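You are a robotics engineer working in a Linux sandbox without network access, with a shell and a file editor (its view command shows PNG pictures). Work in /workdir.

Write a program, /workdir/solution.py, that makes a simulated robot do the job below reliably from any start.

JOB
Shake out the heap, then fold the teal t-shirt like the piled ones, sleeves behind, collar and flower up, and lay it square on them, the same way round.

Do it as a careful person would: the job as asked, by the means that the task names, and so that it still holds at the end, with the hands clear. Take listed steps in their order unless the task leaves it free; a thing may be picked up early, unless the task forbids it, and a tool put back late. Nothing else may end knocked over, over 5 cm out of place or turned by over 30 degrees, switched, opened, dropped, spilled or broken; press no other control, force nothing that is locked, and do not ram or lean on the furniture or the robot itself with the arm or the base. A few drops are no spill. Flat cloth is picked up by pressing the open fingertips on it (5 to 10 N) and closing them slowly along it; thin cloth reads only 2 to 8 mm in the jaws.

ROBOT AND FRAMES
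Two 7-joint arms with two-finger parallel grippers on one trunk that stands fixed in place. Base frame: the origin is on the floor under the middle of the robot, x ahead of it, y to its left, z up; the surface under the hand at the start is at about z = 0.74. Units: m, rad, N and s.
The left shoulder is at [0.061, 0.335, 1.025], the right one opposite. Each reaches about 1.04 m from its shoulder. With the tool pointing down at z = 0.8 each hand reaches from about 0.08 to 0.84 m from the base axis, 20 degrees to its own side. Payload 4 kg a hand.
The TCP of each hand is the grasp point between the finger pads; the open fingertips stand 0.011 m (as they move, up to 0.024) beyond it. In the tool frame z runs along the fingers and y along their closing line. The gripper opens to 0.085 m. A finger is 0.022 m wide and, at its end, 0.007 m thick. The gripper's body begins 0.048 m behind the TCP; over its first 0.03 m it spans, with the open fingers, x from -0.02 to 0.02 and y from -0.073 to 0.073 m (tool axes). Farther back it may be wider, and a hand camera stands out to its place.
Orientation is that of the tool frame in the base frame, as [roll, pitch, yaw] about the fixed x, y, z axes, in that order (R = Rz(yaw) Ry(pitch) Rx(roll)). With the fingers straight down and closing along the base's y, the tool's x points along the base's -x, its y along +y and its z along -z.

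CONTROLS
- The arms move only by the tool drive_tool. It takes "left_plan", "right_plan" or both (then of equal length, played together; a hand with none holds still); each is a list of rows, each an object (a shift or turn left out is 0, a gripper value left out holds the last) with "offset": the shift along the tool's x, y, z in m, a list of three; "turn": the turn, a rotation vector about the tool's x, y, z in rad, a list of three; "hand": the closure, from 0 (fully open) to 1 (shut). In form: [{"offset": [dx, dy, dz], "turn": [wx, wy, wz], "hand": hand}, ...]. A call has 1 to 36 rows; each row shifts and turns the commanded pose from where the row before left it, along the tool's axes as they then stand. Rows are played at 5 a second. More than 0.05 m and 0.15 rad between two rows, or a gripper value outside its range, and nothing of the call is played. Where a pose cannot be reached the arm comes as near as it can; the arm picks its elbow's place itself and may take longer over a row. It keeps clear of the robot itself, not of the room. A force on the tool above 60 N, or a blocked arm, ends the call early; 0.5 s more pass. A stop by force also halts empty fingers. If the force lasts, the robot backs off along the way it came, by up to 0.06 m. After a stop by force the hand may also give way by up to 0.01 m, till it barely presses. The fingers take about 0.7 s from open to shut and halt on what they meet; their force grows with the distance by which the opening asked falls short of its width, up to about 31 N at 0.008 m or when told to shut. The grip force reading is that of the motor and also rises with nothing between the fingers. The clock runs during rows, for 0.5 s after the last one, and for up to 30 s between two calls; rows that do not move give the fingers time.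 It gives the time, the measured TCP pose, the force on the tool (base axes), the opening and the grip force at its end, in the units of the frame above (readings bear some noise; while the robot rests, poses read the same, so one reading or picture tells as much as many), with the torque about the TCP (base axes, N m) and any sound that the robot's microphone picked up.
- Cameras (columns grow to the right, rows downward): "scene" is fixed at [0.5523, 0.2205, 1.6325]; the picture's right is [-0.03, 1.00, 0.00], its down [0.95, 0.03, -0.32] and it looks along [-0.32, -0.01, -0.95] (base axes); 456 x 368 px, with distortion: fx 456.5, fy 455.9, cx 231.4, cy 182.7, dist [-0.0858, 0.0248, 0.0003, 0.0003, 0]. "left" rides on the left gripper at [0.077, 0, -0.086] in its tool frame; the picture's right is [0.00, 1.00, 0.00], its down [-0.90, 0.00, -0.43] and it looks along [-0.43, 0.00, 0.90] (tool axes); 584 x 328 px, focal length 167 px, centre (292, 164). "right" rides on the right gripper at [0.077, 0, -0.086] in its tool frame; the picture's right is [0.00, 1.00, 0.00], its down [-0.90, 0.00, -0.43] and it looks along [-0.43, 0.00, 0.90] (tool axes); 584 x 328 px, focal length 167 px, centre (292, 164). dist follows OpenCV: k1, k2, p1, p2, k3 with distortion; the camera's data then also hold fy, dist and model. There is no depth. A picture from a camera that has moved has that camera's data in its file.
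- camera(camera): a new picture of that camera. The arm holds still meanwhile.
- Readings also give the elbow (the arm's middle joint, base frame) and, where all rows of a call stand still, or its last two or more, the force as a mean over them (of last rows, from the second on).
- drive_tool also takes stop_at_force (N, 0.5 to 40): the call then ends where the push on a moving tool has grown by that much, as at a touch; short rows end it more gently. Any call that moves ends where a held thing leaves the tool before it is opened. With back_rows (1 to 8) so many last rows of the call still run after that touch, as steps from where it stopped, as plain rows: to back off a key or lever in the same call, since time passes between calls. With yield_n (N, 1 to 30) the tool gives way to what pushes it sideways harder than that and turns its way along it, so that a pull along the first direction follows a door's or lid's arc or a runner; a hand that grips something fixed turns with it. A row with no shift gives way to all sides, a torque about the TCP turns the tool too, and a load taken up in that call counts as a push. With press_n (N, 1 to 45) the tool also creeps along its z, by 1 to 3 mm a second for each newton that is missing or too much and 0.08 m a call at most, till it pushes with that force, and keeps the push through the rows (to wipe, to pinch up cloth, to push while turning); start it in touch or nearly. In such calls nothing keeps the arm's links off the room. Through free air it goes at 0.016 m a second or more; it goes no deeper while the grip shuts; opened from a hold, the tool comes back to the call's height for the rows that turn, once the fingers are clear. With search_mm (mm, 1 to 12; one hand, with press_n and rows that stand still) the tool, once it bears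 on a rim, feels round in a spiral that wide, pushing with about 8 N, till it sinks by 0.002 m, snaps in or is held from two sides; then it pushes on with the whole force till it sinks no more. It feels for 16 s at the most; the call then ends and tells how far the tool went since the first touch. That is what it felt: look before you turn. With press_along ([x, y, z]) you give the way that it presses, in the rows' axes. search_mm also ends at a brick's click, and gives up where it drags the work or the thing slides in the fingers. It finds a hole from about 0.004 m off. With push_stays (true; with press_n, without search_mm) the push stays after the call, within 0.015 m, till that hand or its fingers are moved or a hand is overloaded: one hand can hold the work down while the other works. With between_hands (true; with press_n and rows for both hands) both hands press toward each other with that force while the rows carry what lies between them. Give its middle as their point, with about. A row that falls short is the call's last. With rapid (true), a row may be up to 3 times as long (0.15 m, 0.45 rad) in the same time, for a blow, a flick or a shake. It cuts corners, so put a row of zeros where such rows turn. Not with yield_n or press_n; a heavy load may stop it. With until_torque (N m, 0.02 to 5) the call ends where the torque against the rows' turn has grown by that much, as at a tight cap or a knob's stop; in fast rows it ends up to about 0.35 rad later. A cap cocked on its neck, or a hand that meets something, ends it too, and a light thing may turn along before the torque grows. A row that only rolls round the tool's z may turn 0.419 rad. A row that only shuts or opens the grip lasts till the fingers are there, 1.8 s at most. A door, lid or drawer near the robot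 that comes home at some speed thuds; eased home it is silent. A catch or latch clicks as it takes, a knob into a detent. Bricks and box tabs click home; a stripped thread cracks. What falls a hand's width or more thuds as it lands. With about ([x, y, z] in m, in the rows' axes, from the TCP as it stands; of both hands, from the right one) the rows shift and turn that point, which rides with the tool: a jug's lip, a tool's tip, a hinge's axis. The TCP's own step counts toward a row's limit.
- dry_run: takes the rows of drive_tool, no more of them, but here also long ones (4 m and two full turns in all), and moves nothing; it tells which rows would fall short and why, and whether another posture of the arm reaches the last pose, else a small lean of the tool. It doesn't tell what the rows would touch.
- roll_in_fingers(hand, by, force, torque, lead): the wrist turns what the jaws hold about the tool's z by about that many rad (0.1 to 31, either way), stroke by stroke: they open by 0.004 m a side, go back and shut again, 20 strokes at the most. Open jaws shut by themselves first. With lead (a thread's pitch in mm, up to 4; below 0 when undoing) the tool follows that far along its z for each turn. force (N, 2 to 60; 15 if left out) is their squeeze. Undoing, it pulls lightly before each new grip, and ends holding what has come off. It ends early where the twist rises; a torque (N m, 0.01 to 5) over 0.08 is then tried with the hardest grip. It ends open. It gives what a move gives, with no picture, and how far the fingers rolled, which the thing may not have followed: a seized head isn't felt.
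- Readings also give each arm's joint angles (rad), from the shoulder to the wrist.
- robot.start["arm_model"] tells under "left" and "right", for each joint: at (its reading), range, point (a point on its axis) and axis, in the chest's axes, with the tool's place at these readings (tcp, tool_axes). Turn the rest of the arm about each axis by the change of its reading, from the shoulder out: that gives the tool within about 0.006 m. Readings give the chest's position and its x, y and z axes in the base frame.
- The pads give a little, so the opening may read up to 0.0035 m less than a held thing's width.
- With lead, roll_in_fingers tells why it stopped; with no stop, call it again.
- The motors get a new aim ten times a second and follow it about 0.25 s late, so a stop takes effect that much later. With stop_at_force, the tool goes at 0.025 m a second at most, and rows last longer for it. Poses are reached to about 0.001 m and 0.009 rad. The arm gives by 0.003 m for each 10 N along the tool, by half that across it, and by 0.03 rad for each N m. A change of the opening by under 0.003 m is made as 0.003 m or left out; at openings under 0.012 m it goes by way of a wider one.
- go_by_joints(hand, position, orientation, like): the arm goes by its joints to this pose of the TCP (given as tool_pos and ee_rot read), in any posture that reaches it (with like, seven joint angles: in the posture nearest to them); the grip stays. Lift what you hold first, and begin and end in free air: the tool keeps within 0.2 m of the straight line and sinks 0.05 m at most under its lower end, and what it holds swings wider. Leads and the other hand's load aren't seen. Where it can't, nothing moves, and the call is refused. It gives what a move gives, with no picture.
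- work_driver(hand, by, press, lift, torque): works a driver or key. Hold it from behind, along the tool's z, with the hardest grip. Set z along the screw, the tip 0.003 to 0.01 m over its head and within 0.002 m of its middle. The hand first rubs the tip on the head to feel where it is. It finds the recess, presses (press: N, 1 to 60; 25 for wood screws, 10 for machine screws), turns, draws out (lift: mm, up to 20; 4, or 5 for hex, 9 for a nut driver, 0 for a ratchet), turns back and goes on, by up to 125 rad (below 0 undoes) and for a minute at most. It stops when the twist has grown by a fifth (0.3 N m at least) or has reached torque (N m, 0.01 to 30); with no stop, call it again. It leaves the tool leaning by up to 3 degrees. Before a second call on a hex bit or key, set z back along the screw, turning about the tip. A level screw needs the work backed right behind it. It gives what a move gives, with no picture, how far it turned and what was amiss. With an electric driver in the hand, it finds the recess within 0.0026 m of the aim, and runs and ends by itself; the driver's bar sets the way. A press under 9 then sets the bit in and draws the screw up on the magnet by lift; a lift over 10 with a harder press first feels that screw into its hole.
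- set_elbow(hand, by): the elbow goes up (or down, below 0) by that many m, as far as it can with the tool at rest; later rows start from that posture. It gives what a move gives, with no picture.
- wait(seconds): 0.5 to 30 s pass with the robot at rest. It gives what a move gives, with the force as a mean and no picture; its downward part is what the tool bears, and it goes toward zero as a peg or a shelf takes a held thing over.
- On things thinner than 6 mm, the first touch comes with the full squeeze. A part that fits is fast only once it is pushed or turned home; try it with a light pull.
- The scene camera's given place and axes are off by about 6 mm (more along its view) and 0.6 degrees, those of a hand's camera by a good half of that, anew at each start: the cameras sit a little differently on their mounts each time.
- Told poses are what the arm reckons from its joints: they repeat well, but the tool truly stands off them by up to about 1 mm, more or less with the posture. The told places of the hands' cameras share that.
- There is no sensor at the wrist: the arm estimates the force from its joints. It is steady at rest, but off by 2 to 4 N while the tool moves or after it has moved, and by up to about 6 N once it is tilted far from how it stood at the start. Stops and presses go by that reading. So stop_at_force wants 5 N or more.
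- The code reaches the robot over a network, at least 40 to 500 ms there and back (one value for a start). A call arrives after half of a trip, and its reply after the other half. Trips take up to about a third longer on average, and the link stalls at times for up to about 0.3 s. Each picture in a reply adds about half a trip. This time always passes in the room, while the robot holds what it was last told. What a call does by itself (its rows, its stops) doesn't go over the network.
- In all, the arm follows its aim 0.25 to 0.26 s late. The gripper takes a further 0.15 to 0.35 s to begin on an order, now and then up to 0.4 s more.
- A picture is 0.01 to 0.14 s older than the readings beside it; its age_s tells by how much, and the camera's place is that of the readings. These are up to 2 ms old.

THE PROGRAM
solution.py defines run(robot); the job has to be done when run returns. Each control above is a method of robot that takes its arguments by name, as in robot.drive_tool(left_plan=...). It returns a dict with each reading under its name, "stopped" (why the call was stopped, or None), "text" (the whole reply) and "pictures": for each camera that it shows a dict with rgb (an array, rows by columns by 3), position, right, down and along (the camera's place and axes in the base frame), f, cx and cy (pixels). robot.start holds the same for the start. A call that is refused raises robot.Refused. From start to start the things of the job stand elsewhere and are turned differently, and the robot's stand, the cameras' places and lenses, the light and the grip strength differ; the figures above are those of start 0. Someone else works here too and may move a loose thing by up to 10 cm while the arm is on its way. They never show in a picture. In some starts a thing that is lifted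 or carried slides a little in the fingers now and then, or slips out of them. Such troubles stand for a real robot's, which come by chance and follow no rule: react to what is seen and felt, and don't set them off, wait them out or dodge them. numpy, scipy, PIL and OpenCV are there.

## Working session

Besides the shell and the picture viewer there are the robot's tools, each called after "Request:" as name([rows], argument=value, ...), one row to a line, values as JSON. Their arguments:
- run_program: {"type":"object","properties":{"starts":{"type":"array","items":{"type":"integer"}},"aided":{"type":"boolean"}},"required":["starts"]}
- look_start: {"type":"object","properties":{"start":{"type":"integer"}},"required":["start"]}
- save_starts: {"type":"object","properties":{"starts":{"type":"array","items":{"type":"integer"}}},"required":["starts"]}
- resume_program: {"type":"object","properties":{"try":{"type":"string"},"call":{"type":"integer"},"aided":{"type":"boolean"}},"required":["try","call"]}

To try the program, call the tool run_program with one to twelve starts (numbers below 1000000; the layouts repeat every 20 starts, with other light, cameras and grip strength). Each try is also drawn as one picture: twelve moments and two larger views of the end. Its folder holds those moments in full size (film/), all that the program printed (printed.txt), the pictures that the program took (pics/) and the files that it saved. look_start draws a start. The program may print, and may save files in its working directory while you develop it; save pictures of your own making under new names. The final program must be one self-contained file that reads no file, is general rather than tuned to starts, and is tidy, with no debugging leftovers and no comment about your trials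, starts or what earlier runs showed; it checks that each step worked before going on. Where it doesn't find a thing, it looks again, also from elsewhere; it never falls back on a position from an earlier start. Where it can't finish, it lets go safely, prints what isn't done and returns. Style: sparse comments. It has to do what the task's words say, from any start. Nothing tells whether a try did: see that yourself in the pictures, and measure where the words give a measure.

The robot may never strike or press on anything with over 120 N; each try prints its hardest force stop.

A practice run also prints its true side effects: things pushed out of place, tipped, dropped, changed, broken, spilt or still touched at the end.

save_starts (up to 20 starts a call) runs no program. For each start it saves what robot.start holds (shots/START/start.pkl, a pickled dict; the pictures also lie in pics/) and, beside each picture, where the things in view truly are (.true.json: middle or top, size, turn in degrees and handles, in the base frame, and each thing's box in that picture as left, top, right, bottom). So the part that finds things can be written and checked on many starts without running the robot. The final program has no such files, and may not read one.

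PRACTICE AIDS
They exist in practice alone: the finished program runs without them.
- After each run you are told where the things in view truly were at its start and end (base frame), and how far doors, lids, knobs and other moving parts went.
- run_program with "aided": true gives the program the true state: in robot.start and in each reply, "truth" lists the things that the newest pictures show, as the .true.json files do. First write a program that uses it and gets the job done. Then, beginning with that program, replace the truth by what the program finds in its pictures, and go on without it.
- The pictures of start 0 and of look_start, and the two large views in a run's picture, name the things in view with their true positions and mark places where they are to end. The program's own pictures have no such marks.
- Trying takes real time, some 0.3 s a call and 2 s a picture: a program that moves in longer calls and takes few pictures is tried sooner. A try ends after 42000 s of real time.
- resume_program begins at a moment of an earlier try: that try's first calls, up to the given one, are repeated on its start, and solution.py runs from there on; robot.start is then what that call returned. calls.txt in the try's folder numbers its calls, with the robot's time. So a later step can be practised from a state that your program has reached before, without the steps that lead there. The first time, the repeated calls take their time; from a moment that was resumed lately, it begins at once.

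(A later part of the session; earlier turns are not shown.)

```bash
cd /workdir; for d in 006_start0 006_start1 006_start2 007_start3 007_start5 007_start7; do awk '/^[0-9]/{split($2,a,"="); dt=a[2]-last; last=a[2]; show=($0 ~ /pinch\] drive_tool (left_plan|right_plan)=10/ && $0 !~ /rapid/); if(show) printf "%s dt=%.1f %s\n", $1, dt, substr($0,index($0,"["),150)} /^      /{if(show) print substr($0,1,150)}' runs/$d/log.txt | sed 's/|| stops.*//' ; done; sed -n 1,200p dev/old/e3.py | grep -n -A22 "def pinch" | head -60; ls dev/old
```

```text
17 dt=9.7 [_run_code/arm_test/pinch] drive_tool left_plan=10
      l p=[0.444, 0.231, 0.765] err=[2, -1, 3],0.01 F=[1.3, -1.4, 7.5] w=0.0048 g=5.0 q=[0.2, 0.7, -0.0, 2.0, 0.0, 0.4, -1.4] e=[0.31, 0.27, 1.36]
27 dt=5.7 [arm_test/next_corners/pinch] drive_tool left_plan=10 right_plan=10 
      l p=[0.296, 0.521, 0.764] err=[-1, 0, 2],0.00 F=[-1.9, 1.6, 5.7] w=0.0 g=19.8 q=[-0.7, 0.6, 0.0, 2.3, -0.1, 0.2, -1.1] e=[0.24, 0.47, 1.38]
      r p=[0.548, 0.152, 0.764] err=[1, 0, 2],0.00 F=[1.0, -0.6, 2.3] w=0.0 g=21.7 q=[0.8, 1.2, 0.2, 0.7, -0.2, 1.2, -1.0] e=[0.33, -0.05, 1.18]
17 dt=8.9 [_run_code/arm_test/pinch] drive_tool left_plan=10
      l p=[0.427, 0.412, 0.767] err=[-1, 1, 5],0.01 F=[-3.5, 1.5, 13.6] w=0.0065 g=12.1 q=[-0.1, 0.6, 0.1, 2.1, -0.2, 0.4, -0.7] e=[0.31, 0.37, 1.36]
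27 dt=5.6 [arm_test/next_corners/pinch] drive_tool left_plan=10 right_plan=10 
      l p=[0.55, 0.436, 0.764] err=[2, -1, 2],0.01 F=[0.2, 1.1, 5.0] w=0.0 g=22.5 q=[-0.2, 0.8, 0.0, 1.7, -0.0, 0.7, -0.1] e=[0.35, 0.4, 1.32]
      r p=[0.296, 0.066, 0.764] err=[-1, 0, 2],0.01 F=[0.2, 0.2, 5.1] w=0.0 g=21.7 q=[1.0, 0.7, 0.0, 1.8, -0.0, 0.6, 0.3] e=[0.21, -0.09, 1.33]
34 dt=5.4 [arm_test/lay_by_hem/pinch] drive_tool left_plan=10 right_plan=10 
      l p=[0.554, 0.418, 0.764] err=[0, 0, 2],0.00 F=[-1.9, 1.2, 6.1] w=0.0 g=21.5 q=[-0.1, 0.8, 0.1, 1.7, -0.1, 0.7, 1.8] e=[0.36, 0.37, 1.32]
      r p=[0.555, 0.162, 0.764] err=[1, -1, 2],0.00 F=[0.8, 1.3, 2.9] w=0.0 g=19.1 q=[1.0, 1.3, 0.8, 0.7, -0.7, 1.4, -2.1] e=[0.29, 0.0, 1.14]
42 dt=5.0 [arm_test/lay_by_hem/pinch] drive_tool left_plan=10 right_plan=10 
      l p=[0.399, 0.022, 0.764] err=[2, 1, 1],0.00 F=[-1.6, 2.2, 6.2] w=0.0 g=21.8 q=[-1.8, -1.0, -2.1, 1.8, -1.0, 1.0, 0.0] e=[0.14, -0.01, 1.25]
      r p=[0.65, 0.047, 0.764] err=[0, -1, 2],0.01 F=[1.7, -0.6, 5.9] w=0.0 g=21.6 q=[0.4, 1.3, -0.8, 0.6, 0.8, 1.4, 2.4] e=[0.44, -0.18, 1.13]
17 dt=5.6 [_run_code/arm_test/pinch] drive_tool left_plan=10
      l p=[0.426, 0.413, 0.77] err=[1, 2, 8],0.01 F=[0.1, 2.1, 18.3] w=0.0064 g=15.3 q=[-0.1, 0.6, 0.1, 2.1, -0.2, 0.4, 0.9] e=[0.3, 0.37, 1.37]
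27 dt=5.2 [arm_test/lay_by_hem/pinch] drive_tool left_plan=10 right_plan=10 
      l p=[0.552, 0.417, 0.764] err=[-2, 0, 2],0.00 F=[-0.1, -0.1, 4.7] w=0.0 g=18.4 q=[-0.1, 0.8, 0.1, 1.7, -0.2, 0.7, -1.3] e=[0.36, 0.36, 1.32]
      r p=[0.555, 0.164, 0.764] err=[1, 1, 2],0.01 F=[-1.1, -2.2, 3.9] w=0.0 g=18.3 q=[0.8, 1.2, 0.1, 0.6, -0.1, 1.3, 0.8] e=[0.34, -0.05, 1.16]
35 dt=6.2 [arm_test/fold_side/pinch] drive_tool left_plan=10 right_plan=10 
      l p=[0.714, 0.332, 0.764] err=[0, 1, 2],0.00 F=[-1.0, 0.0, 5.0] w=0.0 g=18.5 q=[-0.0, 1.1, -0.0, 0.9, 0.0, 1.1, 1.5] e=[0.43, 0.34, 1.22]
      r p=[0.659, 0.056, 0.764] err=[0, 1, 2],0.00 F=[1.8, -0.9, 3.1] w=0.0 g=18.9 q=[0.6, 1.3, 0.3, 0.6, -0.3, 1.3, 1.2] e=[0.39, -0.1, 1.15]
41 dt=4.1 [arm_test/fold_side/pinch] drive_tool left_plan=10 right_plan=10 
      l p=[0.278, 0.282, 0.766] err=[0, 0, 2],0.01 F=[0.3, -0.6, 6.6] w=0.0 g=18.1 q=[0.8, 0.6, 0.4, 2.5, -0.3, 0.2, 1.4] e=[0.23, 0.17, 1.38]
      r p=[0.388, 0.028, 0.764] err=[1, 1, 2],0.01 F=[1.2, -0.4, 5.4] w=0.0 g=19.0 q=[1.1, 0.8, 0.5, 1.7, -0.6, 0.7, 1.3] e=[0.19, -0.05, 1.31]
17 dt=5.8 [_run_code/arm_test/pinch] drive_tool left_plan=10
      l p=[0.487, 0.244, 0.768] err=[3, 2, 6],0.01 F=[-1.1, 4.3, 13.7] w=0.0035 g=32.8 q=[0.2, 0.7, -0.1, 1.9, 0.1, 0.5, -0.4] e=[0.33, 0.29, 1.35]
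27 dt=6.7 [arm_test/lay_by_hem/pinch] drive_tool left_plan=10 right_plan=10 
      l p=[0.555, 0.417, 0.764] err=[1, 0, 2],0.01 F=[-0.5, -0.3, 5.1] w=0.0 g=26.6 q=[-0.3, 0.8, -0.2, 1.6, 0.2, 0.7, 1.6] e=[0.35, 0.42, 1.31]
      r p=[0.554, 0.163, 0.765] err=[0, 1, 3],0.01 F=[-1.0, 2.4, 5.1] w=0.0 g=24.8 q=[1.0, 1.3, 0.8, 0.7, -0.8, 1.4, -2.1] e=[0.29, 0.01, 1.14]
35 dt=5.8 [arm_test/fold_side/pinch] drive_tool left_plan=10 right_plan=10 
      l p=[0.747, 0.311, 0.764] err=[1, 1, 2],0.00 F=[-0.9, 1.3, 3.4] w=0.0 g=26.7 q=[-0.1, 1.3, -0.6, 0.7, 0.6, 1.3, 1.3] e=[0.45, 0.39, 1.16]
      r p=[0.662, 0.044, 0.765] err=[0, 2, 3],0.01 F=[-2.4, 0.3, 5.0] w=0.0 g=26.3 q=[0.5, 1.3, -0.1, 0.5, 0.1, 1.3, 1.0] e=[0.41, -0.13, 1.15]
41 dt=9.8 [arm_test/fold_side/pinch] drive_tool left_plan=10 right_plan=10 
      l p=[0.303, 0.307, 0.764] err=[-1, -1, 2],0.01 F=[-0.6, -0.3, 9.0] w=0.0 g=7.6 q=[0.1, 0.5, -0.0, 2.5, 0.4, 0.1, 1.0] e=[0.27, 0.3, 1.39]
      r p=[0.388, 0.044, 0.765] err=[0, 2, 2],0.01 F=[-1.4, 3.2, 6.3] w=0.0 g=26.5 q=[0.9, 0.8, 0.2, 1.7, -0.2, 0.7, 0.9] e=[0.24, -0.09, 1.32]
47 dt=5.6 [_run_code/arm_test/pinch] drive_tool left_plan=10 right_plan=10 
      l p=[0.599, 0.037, 0.766] err=[0, 1, 2],0.00 F=[0.4, 4.6, 5.2] w=0.0 g=26.9 q=[0.4, 1.2, -0.3, 0.8, 0.2, 1.4, -0.5] e=[0.43, 0.2, 1.19]
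      r p=[0.455, 0.036, 0.766] err=[0, 0, 2],0.01 F=[0.7, -0.2, 4.8] w=0.0 g=24.2 q=[1.1, 0.8, 0.4, 1.7, -0.3, 0.5, -0.6] e=[0.2, -0.05, 1.31]
53 dt=14.8 [arm_test/place/pinch] drive_tool left_plan=10 right_plan=10 
      l p=[0.596, 0.204, 0.766] err=[1, -1, 2],0.01 F=[-0.5, 1.4, 4.7] w=0.0 g=0.1 q=[0.0, 1.1, -0.4, 1.1, 0.3, 1.2, -0.4] e=[0.43, 0.33, 1.23]
      r p=[0.45, 0.207, 0.766] err=[-1, 1, 3],0.01 F=[-4.2, -0.4, 5.0] w=0.0 g=0.4 q=[1.2, 1.1, 0.5, 1.1, -0.3, 0.9, -0.8] e=[0.18, 0.02, 1.22]
17 dt=9.8 [_run_code/arm_test/pinch] drive_tool left_plan=10
      l p=[0.486, 0.236, 0.767] err=[3, 0, 5],0.01 F=[-1.8, 2.4, 11.3] w=0.0044 g=7.5 q=[0.2, 0.7, -0.1, 1.9, 0.1, 0.5, -0.5] e=[0.33, 0.29, 1.34]
27 dt=5.6 [arm_test/fold_side/pinch] drive_tool left_plan=10 right_plan=10 
      l p=[0.715, 0.386, 0.764] err=[0, -2, 2],0.01 F=[-0.7, -0.5, 2.6] w=0.0 g=19.0 q=[-0.2, 1.1, -0.2, 0.9, 0.2, 1.1, 1.4] e=[0.43, 0.4, 1.21]
      r p=[0.659, 0.107, 0.766] err=[-1, 1, 2],0.01 F=[-0.9, 0.4, 0.5] w=0.0 g=19.7 q=[0.5, 1.3, -0.3, 0.6, 0.1, 1.2, 1.1] e=[0.42, -0.16, 1.14]
33 dt=3.0 [arm_test/fold_side/pinch] drive_tool left_plan=10 right_plan=10 STOP stopped in row 5 (left hand): the held thing left the tool; the commanded pose i
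      l p=[0.276, 0.333, 0.765] err=[-2, 0, 1],0.01 F=[-0.8, -0.6, 0.6] w=0.0347 g=0.0 q=[0.2, 0.7, -0.4, 2.5, 1.1, 0.6, -0.2] e=[0.32, 0.28, 1.36]
      r p=[0.387, 0.085, 0.763] err=[0, 0, 1],0.00 F=[0.2, 1.4, -0.4] w=0.0347 g=0.4 q=[1.0, 0.8, 0.1, 1.6, -0.1, 0.8, 0.9] e=[0.25, -0.07, 1.3]
39 dt=6.2 [_run_code/arm_test/pinch] drive_tool left_plan=10 right_plan=10 
      l p=[0.596, 0.1, 0.766] err=[1, 1, 2],0.00 F=[-0.1, -1.1, 6.5] w=0.0 g=18.5 q=[0.2, 1.1, -0.3, 1.0, 0.1, 1.3, -0.6] e=[0.42, 0.25, 1.22]
      r p=[0.452, 0.083, 0.766] err=[0, -2, 2],0.00 F=[-0.5, -0.8, 3.9] w=0.0 g=19.3 q=[1.1, 0.9, 0.4, 1.6, -0.3, 0.6, -0.6] e=[0.2, -0.04, 1.29]
45 dt=7.6 [arm_test/place/pinch] drive_tool left_plan=10 right_plan=10 
      l p=[0.579, 0.27, 0.766] err=[0, 2, 2],0.00 F=[0.4, 2.9, 4.8] w=0.0 g=19.1 q=[-0.1, 1.0, -0.4, 1.3, 0.3, 1.1, -0.4] e=[0.41, 0.38, 1.25]
      r p=[0.433, 0.253, 0.766] err=[-1, 1, 2],0.01 F=[-0.4, 0.5, 2.8] w=0.0 g=18.8 q=[1.3, 1.1, 0.4, 1.0, -0.3, 1.0, -0.8] e=[0.18, 0.03, 1.21]
17 dt=4.3 [_run_code/arm_test/pinch] drive_tool left_plan=10
      l p=[0.385, 0.411, 0.767] err=[1, -1, 5],0.01 F=[0.3, -3.2, 12.8] w=0.0027 g=43.2 q=[-0.1, 0.6, 0.2, 2.2, -0.3, 0.3, 0.6] e=[0.29, 0.36, 1.37]
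27 dt=9.4 [arm_test/lay_by_hem/pinch] drive_tool left_plan=10 right_plan=10 
      l p=[0.396, 0.02, 0.764] err=[-1, -2, 2],0.00 F=[0.5, -1.4, 2.0] w=0.0015 g=0.0 q=[0.4, 0.8, -0.5, 1.8, 0.6, 0.7, -1.4] e=[0.35, 0.22, 1.31]
      r p=[0.648, 0.05, 0.764] err=[-2, 1, 1],0.00 F=[-0.3, -2.0, 5.7] w=0.0 g=34.1 q=[0.4, 1.3, -0.7, 0.6, 0.7, 1.4, 2.4] e=[0.44, -0.17, 1.13]
21:    def pinch(self, spots, opening=0.06):
22-        a = self.arms
23-        c = 1 - opening / 0.085
24-        a.move({h: [dict(p=above(xy, 0.10), facing=f, closure=c), dict(p=above(xy, FINGERTIP + 0.006), step=0.04)] for h, (xy, f) in spots.items()})
25-        steps = [c, c, c] + list(np.linspace(c, 1, 6)[1:]) + [1, 1]
26-        rows = [{"offset": [0.0006 * (-1) ** i, 0, 0], "hand": float(v)} for i, v in enumerate(steps)]
27-        a.call("drive_tool", **{h + "_plan": rows for h in spots}, press_n=7)
28-
29-    def hang(self, h, tag):
30-        a, o = self.arms, OTHER[h]
31-        side = 1 if o == "left" else -1
32-        spot = np.array([0.62, 0.06, 1.40])
33-        axes = Rot.from_euler("x", -side * 0.6).as_matrix() @ np.diag([1.0, -1, -1])
34-        eye = np.array([0.50, 0.06 + side * 0.31, 0.96])
35-        up = a.position(h) + [0, 0, 0.2]
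36-        a.move({h: [dict(p=up), dict(p=spot, facing=azimuth(h, spot))], o: [dict(p=(a.position(o) + eye) / 2 + [0, 0, 0.05], closure=0), dict(p=eye, axes=axes, facing=0.0)]})
37-        self.look(o, tag + " before shake")
38-        R = a.axes(h)
39-        path = []
40-        for i in range(3):
41-            path += [(spot + [0.07, 0, 0.0], R, None), (spot + [-0.07, 0, 0.0], R, None)]
42-        a.play({h: path + [(spot, R, None)]}, rapid=True)
43-        pic = self.look(o, tag + " hanging")
base.py
e1.py
e2.py
e3.py
fake.py
lib0.py
```

```bash
cd /workdir; cut -c1-200 runs/005_start7/log.txt | head -90
```

```text
1 t=8.6 rt=18 go_by_joints hand=left
      l p=[0.38, 0.33, 1.1] F=[-0.1, -0.1, 0.0] w=0.0852 g=0.1 q=[0.2, -0.1, 0.2, 1.8, 0.0, 1.2, -0.0] e=[0.01, 0.34, 1.44]
2 t=11.5 rt=25 drive_tool right_plan=8 rapid=True
      r p=[0.45, -0.2, 1.051] F=[-1.4, 0.1, 1.6] w=0.0852 g=0.1 q=[1.5, 0.4, 1.6, 1.8, -0.5, 1.3, 0.3] e=[0.09, -0.15, 1.4]
3 t=None rt=27 camera left heap own=[[0.511, 0.321, 0.741], [0.439, 0.312, 0.741], [0.383, 0.415, 0.741], [0.487, 0.24, 0.741]] neck=[0.348, 0.339, 0.745] open=0.2 top=0.851
# tip [0.38999998569488525, 0.4320000112056732] [-0.032, -0.999]
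4 t=14.2 rt=46 drive_tool left_plan=9 rapid=True
      l p=[0.389, 0.41, 0.769] F=[-0.4, 0.2, 0.0] w=0.0603 g=0.0 q=[-0.1, 0.6, 0.3, 2.2, -0.4, 0.4, -0.9] e=[0.3, 0.35, 1.37]
5 t=19.4 rt=221 drive_tool left_plan=10 press_n=7
      l p=[0.39, 0.411, 0.766] F=[2.2, 0.4, 6.4] w=0.0048 g=43.7 q=[-0.1, 0.6, 0.2, 2.2, -0.4, 0.4, -0.9] e=[0.3, 0.35, 1.37]
6 t=None rt=227 camera left first pinch own=[[0.511, 0.323, 0.741], [0.435, 0.323, 0.741], [0.391, 0.409, 0.754], [0.487, 0.24, 0.741]] neck=[0.346, 0.339, 0.745] open=0.19 top=0.844
7 t=23.8 rt=326 drive_tool left_plan=13 right_plan=13 rapid=True
      l p=[0.619, 0.057, 1.395] F=[1.1, -5.2, -3.1] w=0.0045 g=43.8 q=[0.5, 0.1, 0.0, 1.3, -0.0, 0.6, 0.0] e=[0.09, 0.32, 1.44]
      r p=[0.501, -0.25, 0.96] F=[-2.3, 0.9, 1.0] w=0.0852 g=0.2 q=[0.4, 0.6, 1.0, 1.7, -1.0, 1.6, 0.9] e=[0.3, -0.23, 1.36]
8 t=None rt=331 camera right 1 before shake own=[[0.68, 0.078, 0.911], [0.685, 0.105, 1.069], [0.629, 0.052, 1.39], [0.555, 0.099, 0.927]] neck=[0.625, -0.008, 1.148] open=0.1 top=1.404
9 t=27.1 rt=405 drive_tool left_plan=7 rapid=True
      l p=[0.618, 0.061, 1.404] F=[-1.7, -5.9, -1.0] w=0.0045 g=43.1 q=[0.5, 0.1, 0.1, 1.2, -0.0, 0.7, 0.0] e=[0.09, 0.32, 1.44]
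10 t=None rt=411 camera right 1 hanging own=[[0.65, 0.067, 0.906], [0.651, 0.123, 1.067], [0.631, 0.055, 1.393], [0.532, 0.067, 0.928]] neck=[0.626, -0.007, 1.151] open=0.11 top=1.407
# length 0.488
11 t=31.0 rt=507 drive_tool left_plan=14 right_plan=14 rapid=True
      l p=[0.69, 0.386, 1.012] F=[-0.1, -0.4, -0.8] w=0.0045 g=43.8 q=[0.1, 0.8, 0.4, 0.9, -0.3, 1.5, 0.7] e=[0.35, 0.32, 1.33]
      r p=[0.411, 0.099, 0.959] F=[-1.5, 0.2, -0.8] w=0.0852 g=0.0 q=[1.4, 0.6, 0.8, 1.6, -0.5, 1.0, 0.4] e=[0.11, -0.1, 1.38]
12 t=None rt=512 camera right 1 laid own=[[0.509, 0.149, 0.742], [0.637, 0.345, 0.742], [0.69, 0.386, 0.997], [0.412, 0.238, 0.746]] neck=[0.647, 0.294, 0.795] open=0.29 top=1.008
# tip [0.4090000092983246, 0.23999999463558197] [0.878, 0.479]
13 t=33.2 rt=567 drive_tool right_plan=5 rapid=True
      r p=[0.429, 0.251, 0.77] F=[1.5, -0.9, 0.2] w=0.0603 g=0.0 q=[1.2, 1.2, 0.7, 0.7, -0.7, 1.3, -0.2] e=[0.2, 0.04, 1.16]
14 t=42.5 rt=854 drive_tool right_plan=10 press_n=7
      r p=[0.429, 0.253, 0.766] F=[-1.5, 1.6, 6.7] w=0.0045 g=10.5 q=[1.2, 1.2, 0.7, 0.7, -0.7, 1.3, -0.2] e=[0.2, 0.04, 1.16]
15 t=None rt=868 camera right 1 pinched own=[[0.509, 0.149, 0.742], [0.637, 0.345, 0.742], [0.69, 0.387, 0.998], [0.413, 0.243, 0.757]] neck=[0.641, 0.289, 0.798] open=0.27 top=1.009
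16 t=45.3 rt=1062 drive_tool left_plan=1
      l p=[0.69, 0.386, 1.011] F=[-0.3, -0.6, -0.9] w=0.0852 g=0.1 q=[0.1, 0.8, 0.4, 0.9, -0.3, 1.5, 0.7] e=[0.35, 0.32, 1.32]
17 t=49.0 rt=1335 drive_tool right_plan=11 left_plan=11 rapid=True
      l p=[0.5, 0.369, 0.96] F=[-0.6, -1.7, -2.6] w=0.0852 g=0.0 q=[-0.2, 0.6, 0.4, 1.6, -0.7, 1.4, 0.8] e=[0.28, 0.38, 1.38]
      r p=[0.621, 0.066, 1.395] F=[-2.8, 1.0, -1.3] w=0.0045 g=10.9 q=[1.2, 0.3, 1.0, 1.1, -0.6, 0.7, 0.3] e=[0.11, -0.21, 1.42]
18 t=None rt=1349 camera left 2 before shake own=[[0.68, 0.136, 1.093], [0.646, 0.061, 0.932], [0.731, 0.131, 0.977], [0.623, 0.066, 1.375]] neck=[0.649, 0.034, 1.195] open=0.12 top=1.413
19 t=56.3 rt=1855 drive_tool right_plan=7 rapid=True
      r p=[0.62, 0.06, 1.4] F=[-2.1, 0.6, -0.6] w=0.0045 g=10.9 q=[1.2, 0.3, 0.9, 1.1, -0.5, 0.7, 0.3] e=[0.11, -0.22, 1.43]
20 t=None rt=1869 camera left 2 hanging own=[[0.694, 0.122, 1.095], [0.687, 0.025, 0.939], [0.763, 0.102, 0.986], [0.622, 0.059, 1.379]] neck=[0.651, 0.024, 1.2] open=0.13 top=1.417
# length 0.424
21 t=60.9 rt=2195 drive_tool right_plan=15 left_plan=15 rapid=True
      l p=[0.371, 0.391, 0.959] F=[0.5, -1.0, -1.5] w=0.0852 g=0.1 q=[-0.0, -0.0, 0.2, 2.2, -0.0, 0.7, 1.0] e=[0.05, 0.34, 1.44]
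      r p=[0.651, 0.104, 0.939] F=[0.0, -0.5, 0.3] w=0.0045 g=10.8 q=[0.8, 1.0, 0.7, 0.7, -0.6, 1.4, 0.2] e=[0.31, -0.07, 1.24]
22 t=None rt=2205 camera left 2 laid own=[[0.535, 0.324, 0.75], [0.395, 0.302, 0.741], [0.491, 0.391, 0.748], [0.639, 0.094, 0.926]] neck=[0.557, 0.16, 0.744] open=0.36 top=0.936
# tip [0.3790000081062317, 0.31200000643730164] [0.849, -0.529]
23 t=63.0 rt=2344 drive_tool left_plan=5 rapid=True
      l p=[0.398, 0.301, 0.77] F=[0.2, -1.2, -1.0] w=0.06 g=0.1 q=[0.1, 0.6, 0.1, 2.2, -0.1, 0.3, 0.6] e=[0.29, 0.3, 1.38]
24 t=71.6 rt=3014 drive_tool left_plan=10 press_n=7
      l p=[0.4, 0.301, 0.767] F=[1.5, 1.0, 7.8] w=0.0063 g=22.9 q=[0.1, 0.6, 0.1, 2.2, -0.1, 0.3, 0.6] e=[0.29, 0.3, 1.37]
25 t=None rt=3028 camera left 2 pinched own=[[0.529, 0.322, 0.751], [0.394, 0.304, 0.741], [0.484, 0.386, 0.745], [0.639, 0.094, 0.926]] neck=[0.558, 0.16, 0.743] open=0.34 top=0.936
26 t=74.7 rt=3206 drive_tool left_plan=7 right_plan=7 rapid=True
      l p=[0.5, 0.393, 1.195] F=[0.5, -2.5, -1.0] w=0.006 g=21.3 q=[-0.0, -0.1, 0.1, 1.7, 0.0, 1.0, 1.7] e=[0.01, 0.33, 1.44]
      r p=[0.5, 0.087, 1.198] F=[-1.7, 1.1, 0.7] w=0.0045 g=10.4 q=[1.2, 0.3, 0.6, 1.2, -0.3, 1.1, 1.0] e=[0.11, -0.22, 1.43]
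27 t=79.7 rt=3478 drive_tool left_plan=36 right_plan=36 stop_at_force=5 STOP stopped in row 22 (right hand): the force on the tool changed by as much as was asked; the || stopped in row 22 (right hand
      l p=[0.501, 0.49, 1.197] F=[1.9, -6.8, -1.9] w=0.006 g=21.7 q=[-0.1, -0.1, 0.2, 1.6, 0.0, 1.0, 1.9] e=[0.04, 0.33, 1.44]
      r p=[0.499, -0.009, 1.198] F=[-0.4, 2.9, 0.3] w=0.0045 g=10.5 q=[1.2, 0.1, 0.6, 1.4, -0.1, 1.0, 1.0] e=[0.09, -0.28, 1.44]
# stretched 0.498
28 t=82.5 rt=3626 drive_tool left_plan=5 right_plan=5 rapid=True
      l p=[0.5, 0.48, 1.199] F=[1.4, -4.7, -1.0] w=0.006 g=21.5 q=[-0.1, -0.1, 0.2, 1.6, 0.0, 1.0, 1.9] e=[0.03, 0.33, 1.45]
      r p=[0.5, -0.0, 1.2] F=[0.7, 1.0, 0.0] w=0.0045 g=11.0 q=[1.2, 0.1, 0.6, 1.4, -0.1, 1.0, 1.0] e=[0.09, -0.27, 1.44]
29 t=None rt=3632 camera scene diag held own=[[0.563, 0.325, 1.085], [0.513, 0.493, 1.177], [0.671, 0.366, 0.973], [0.508, -0.014, 1.188]] neck=[0.573, 0.139, 1.009] open=0.34 top=1.204
30 t=None rt=3641 camera left diag held own=[[0.552, 0.325, 1.079], [0.512, 0.493, 1.178], [0.561, 0.376, 0.918], [0.508, -0.014, 1.189]] neck=[0.542, 0.139, 1.001] open=0.18 top=1.204
31 t=86.7 rt=3830 drive_tool left_plan=14 right_plan=14 rapid=True
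      l p=[0.641, 0.53, 0.774] F=[-0.4, -2.9, -0.2] w=0.0051 g=43.5 q=[-0.2, 1.0, 0.2, 1.2, -0.2, 1.0, 2.0] e=[0.4, 0.41, 1.25]
      r p=[0.642, 0.052, 0.774] F=[-0.3, 1.4, 2.7] w=0.0045 g=10.3 q=[0.7, 1.2, 0.4, 0.7, -0.4, 1.3, 1.1] e=[0.37, -0.08, 1.16]
32 t=88.9 rt=3918 drive_tool left_plan=1 right_plan=1
      l p=[0.641, 0.532, 0.775] F=[0.0, -0.5, -1.0] w=0.0516 g=0.0 q=[-0.2, 1.0, 0.2, 1.2, -0.2, 1.0, 2.1] e=[0.4, 0.41, 1.25]
      r p=[0.642, 0.051, 0.774] F=[-1.3, -1.0, 0.6] w=0.0513 g=0.1 q=[0.7, 1.2, 0.4, 0.7, -0.4, 1.3, 1.1] e=[0.37, -0.08, 1.16]
33 t=92.3 rt=3933 drive_tool left_plan=9 right_plan=9 rapid=True
      l p=[0.45, 0.359, 1.121] F=[1.2, -1.8, -1.1] w=0.0852 g=0.0 q=[0.3, -0.1, 0.4, 1.8, 0.1, 1.1, 0.0] e=[0.02, 0.35, 1.44]
      r p=[0.45, 0.019, 1.12] F=[0.6, 1.5, -0.8] w=0.0852 g=0.1 q=[1.6, 0.4, 1.3, 1.5, -0.6, 1.2, -0.3] e=[0.06, -0.16, 1.41]
34 t=None rt=3934 camera right diag down own=[[0.596, 0.353, 0.742], [0.632, 0.507, 0.752], [0.442, 0.423, 0.747], [0.662, 0.03, 0.747]] neck=[0.541, 0.191, 0.748] open=0.48 top=0.776
35 t=None rt=3936 camera scene diag down own=[[0.596, 0.353, 0.742], [0.632, 0.507, 0.752], [0.442, 0.423, 0.747], [0.662, 0.03, 0.747]] neck=[0.541, 0.191, 0.748] open=0.48 top=0.776
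36 t=None rt=3937 camera left diag down own=[[0.596, 0.353, 0.742], [0.632, 0.507, 0.752], [0.442, 0.423, 0.747], [0.662, 0.03, 0.747]] neck=[0.541, 0.191, 0.748] open=0.48 top=0.776
37 t=95.8 rt=3952 drive_tool left_plan=10 right_plan=10 rapid=True
      l p=[0.457, 0.408, 0.768] F=[0.6, 1.4, -0.2] w=0.0603 g=0.0 q=[-0.0, 0.7, 0.2, 2.0, -0.3, 0.5, 1.2] e=[0.32, 0.34, 1.35]
      r p=[0.656, 0.05, 0.769] F=[0.0, 1.1, 0.6] w=0.0603 g=0.1 q=[0.5, 1.2, -0.3, 0.6, 0.3, 1.2, 1.2] e=[0.41, -0.15, 1.17]
38 t=105.3 rt=4334 drive_tool left_plan=10 right_plan=10 press_n=7
      l p=[0.46, 0.408, 0.766] F=[1.2, -0.7, 6.9] w=0.0039 g=15.1 q=[-0.0, 0.7, 0.2, 2.0, -0.3, 0.5, 1.2] e=[0.32, 0.34, 1.35]
      r p=[0.656, 0.052, 0.764] F=[-4.0, -1.1, 6.8] w=0.0039 g=43.6 q=[0.5, 1.2, -0.3, 0.6, 0.3, 1.2, 1.1] e=[0.41, -0.15, 1.16]
39 t=107.7 rt=4490 drive_tool left_plan=8 right_plan=8 rapid=True
      l p=[0.601, 0.42, 1.275] F=[0.9, -3.1, -0.9] w=0.0039 g=15.4 q=[-0.0, 0.0, 0.2, 1.4, -0.0, 0.9, 1.7] e=[0.06, 0.33, 1.45]
      r p=[0.601, 0.057, 1.274] F=[-1.7, 1.2, -0.9] w=0.0039 g=43.9 q=[0.4, 0.3, -0.4, 1.1, 0.2, 0.9, 0.8] e=[0.19, -0.28, 1.42]
40 t=111.1 rt=4718 drive_tool left_plan=30 right_plan=30 stop_at_force=5 STOP stopped in row 14 (left hand): the force on the tool changed by as much as was asked; the  || stopped in row 14 (left hand
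      l p=[0.6, 0.477, 1.277] F=[1.6, -6.8, -2.1] w=0.0039 g=14.7 q=[-0.1, 0.0, 0.2, 1.4, -0.0, 0.9, 1.9] e=[0.08, 0.34, 1.45]
      r p=[0.6, 0.002, 1.275] F=[-1.5, 4.1, -0.2] w=0.0039 g=43.9 q=[0.3, 0.2, -0.4, 1.2, 0.2, 0.9, 0.9] e=[0.16, -0.31, 1.43]
# stretched 0.475
41 t=113.3 rt=4852 drive_tool left_plan=5 right_plan=5 rapid=True
      l p=[0.598, 0.468, 1.282] F=[1.5, -4.0, 0.1] w=0.0039 g=14.9 q=[-0.1, 0.0, 0.2, 1.4, 0.0, 0.9, 1.8] e=[0.07, 0.34, 1.45]
      r p=[0.599, 0.012, 1.284] F=[-3.3, 1.7, 1.7] w=0.0039 g=43.9 q=[0.3, 0.3, -0.3, 1.1, 0.2, 0.9, 0.9] e=[0.16, -0.3, 1.43]
42 t=None rt=4862 camera scene sleeves held own=[[0.59, 0.109, 1.008], [0.559, 0.375, 0.983], [0.602, 0.493, 1.28], [0.615, -0.002, 1.261]] neck=[0.611, 0.246, 1.197] open=0.15 top=1.287
```

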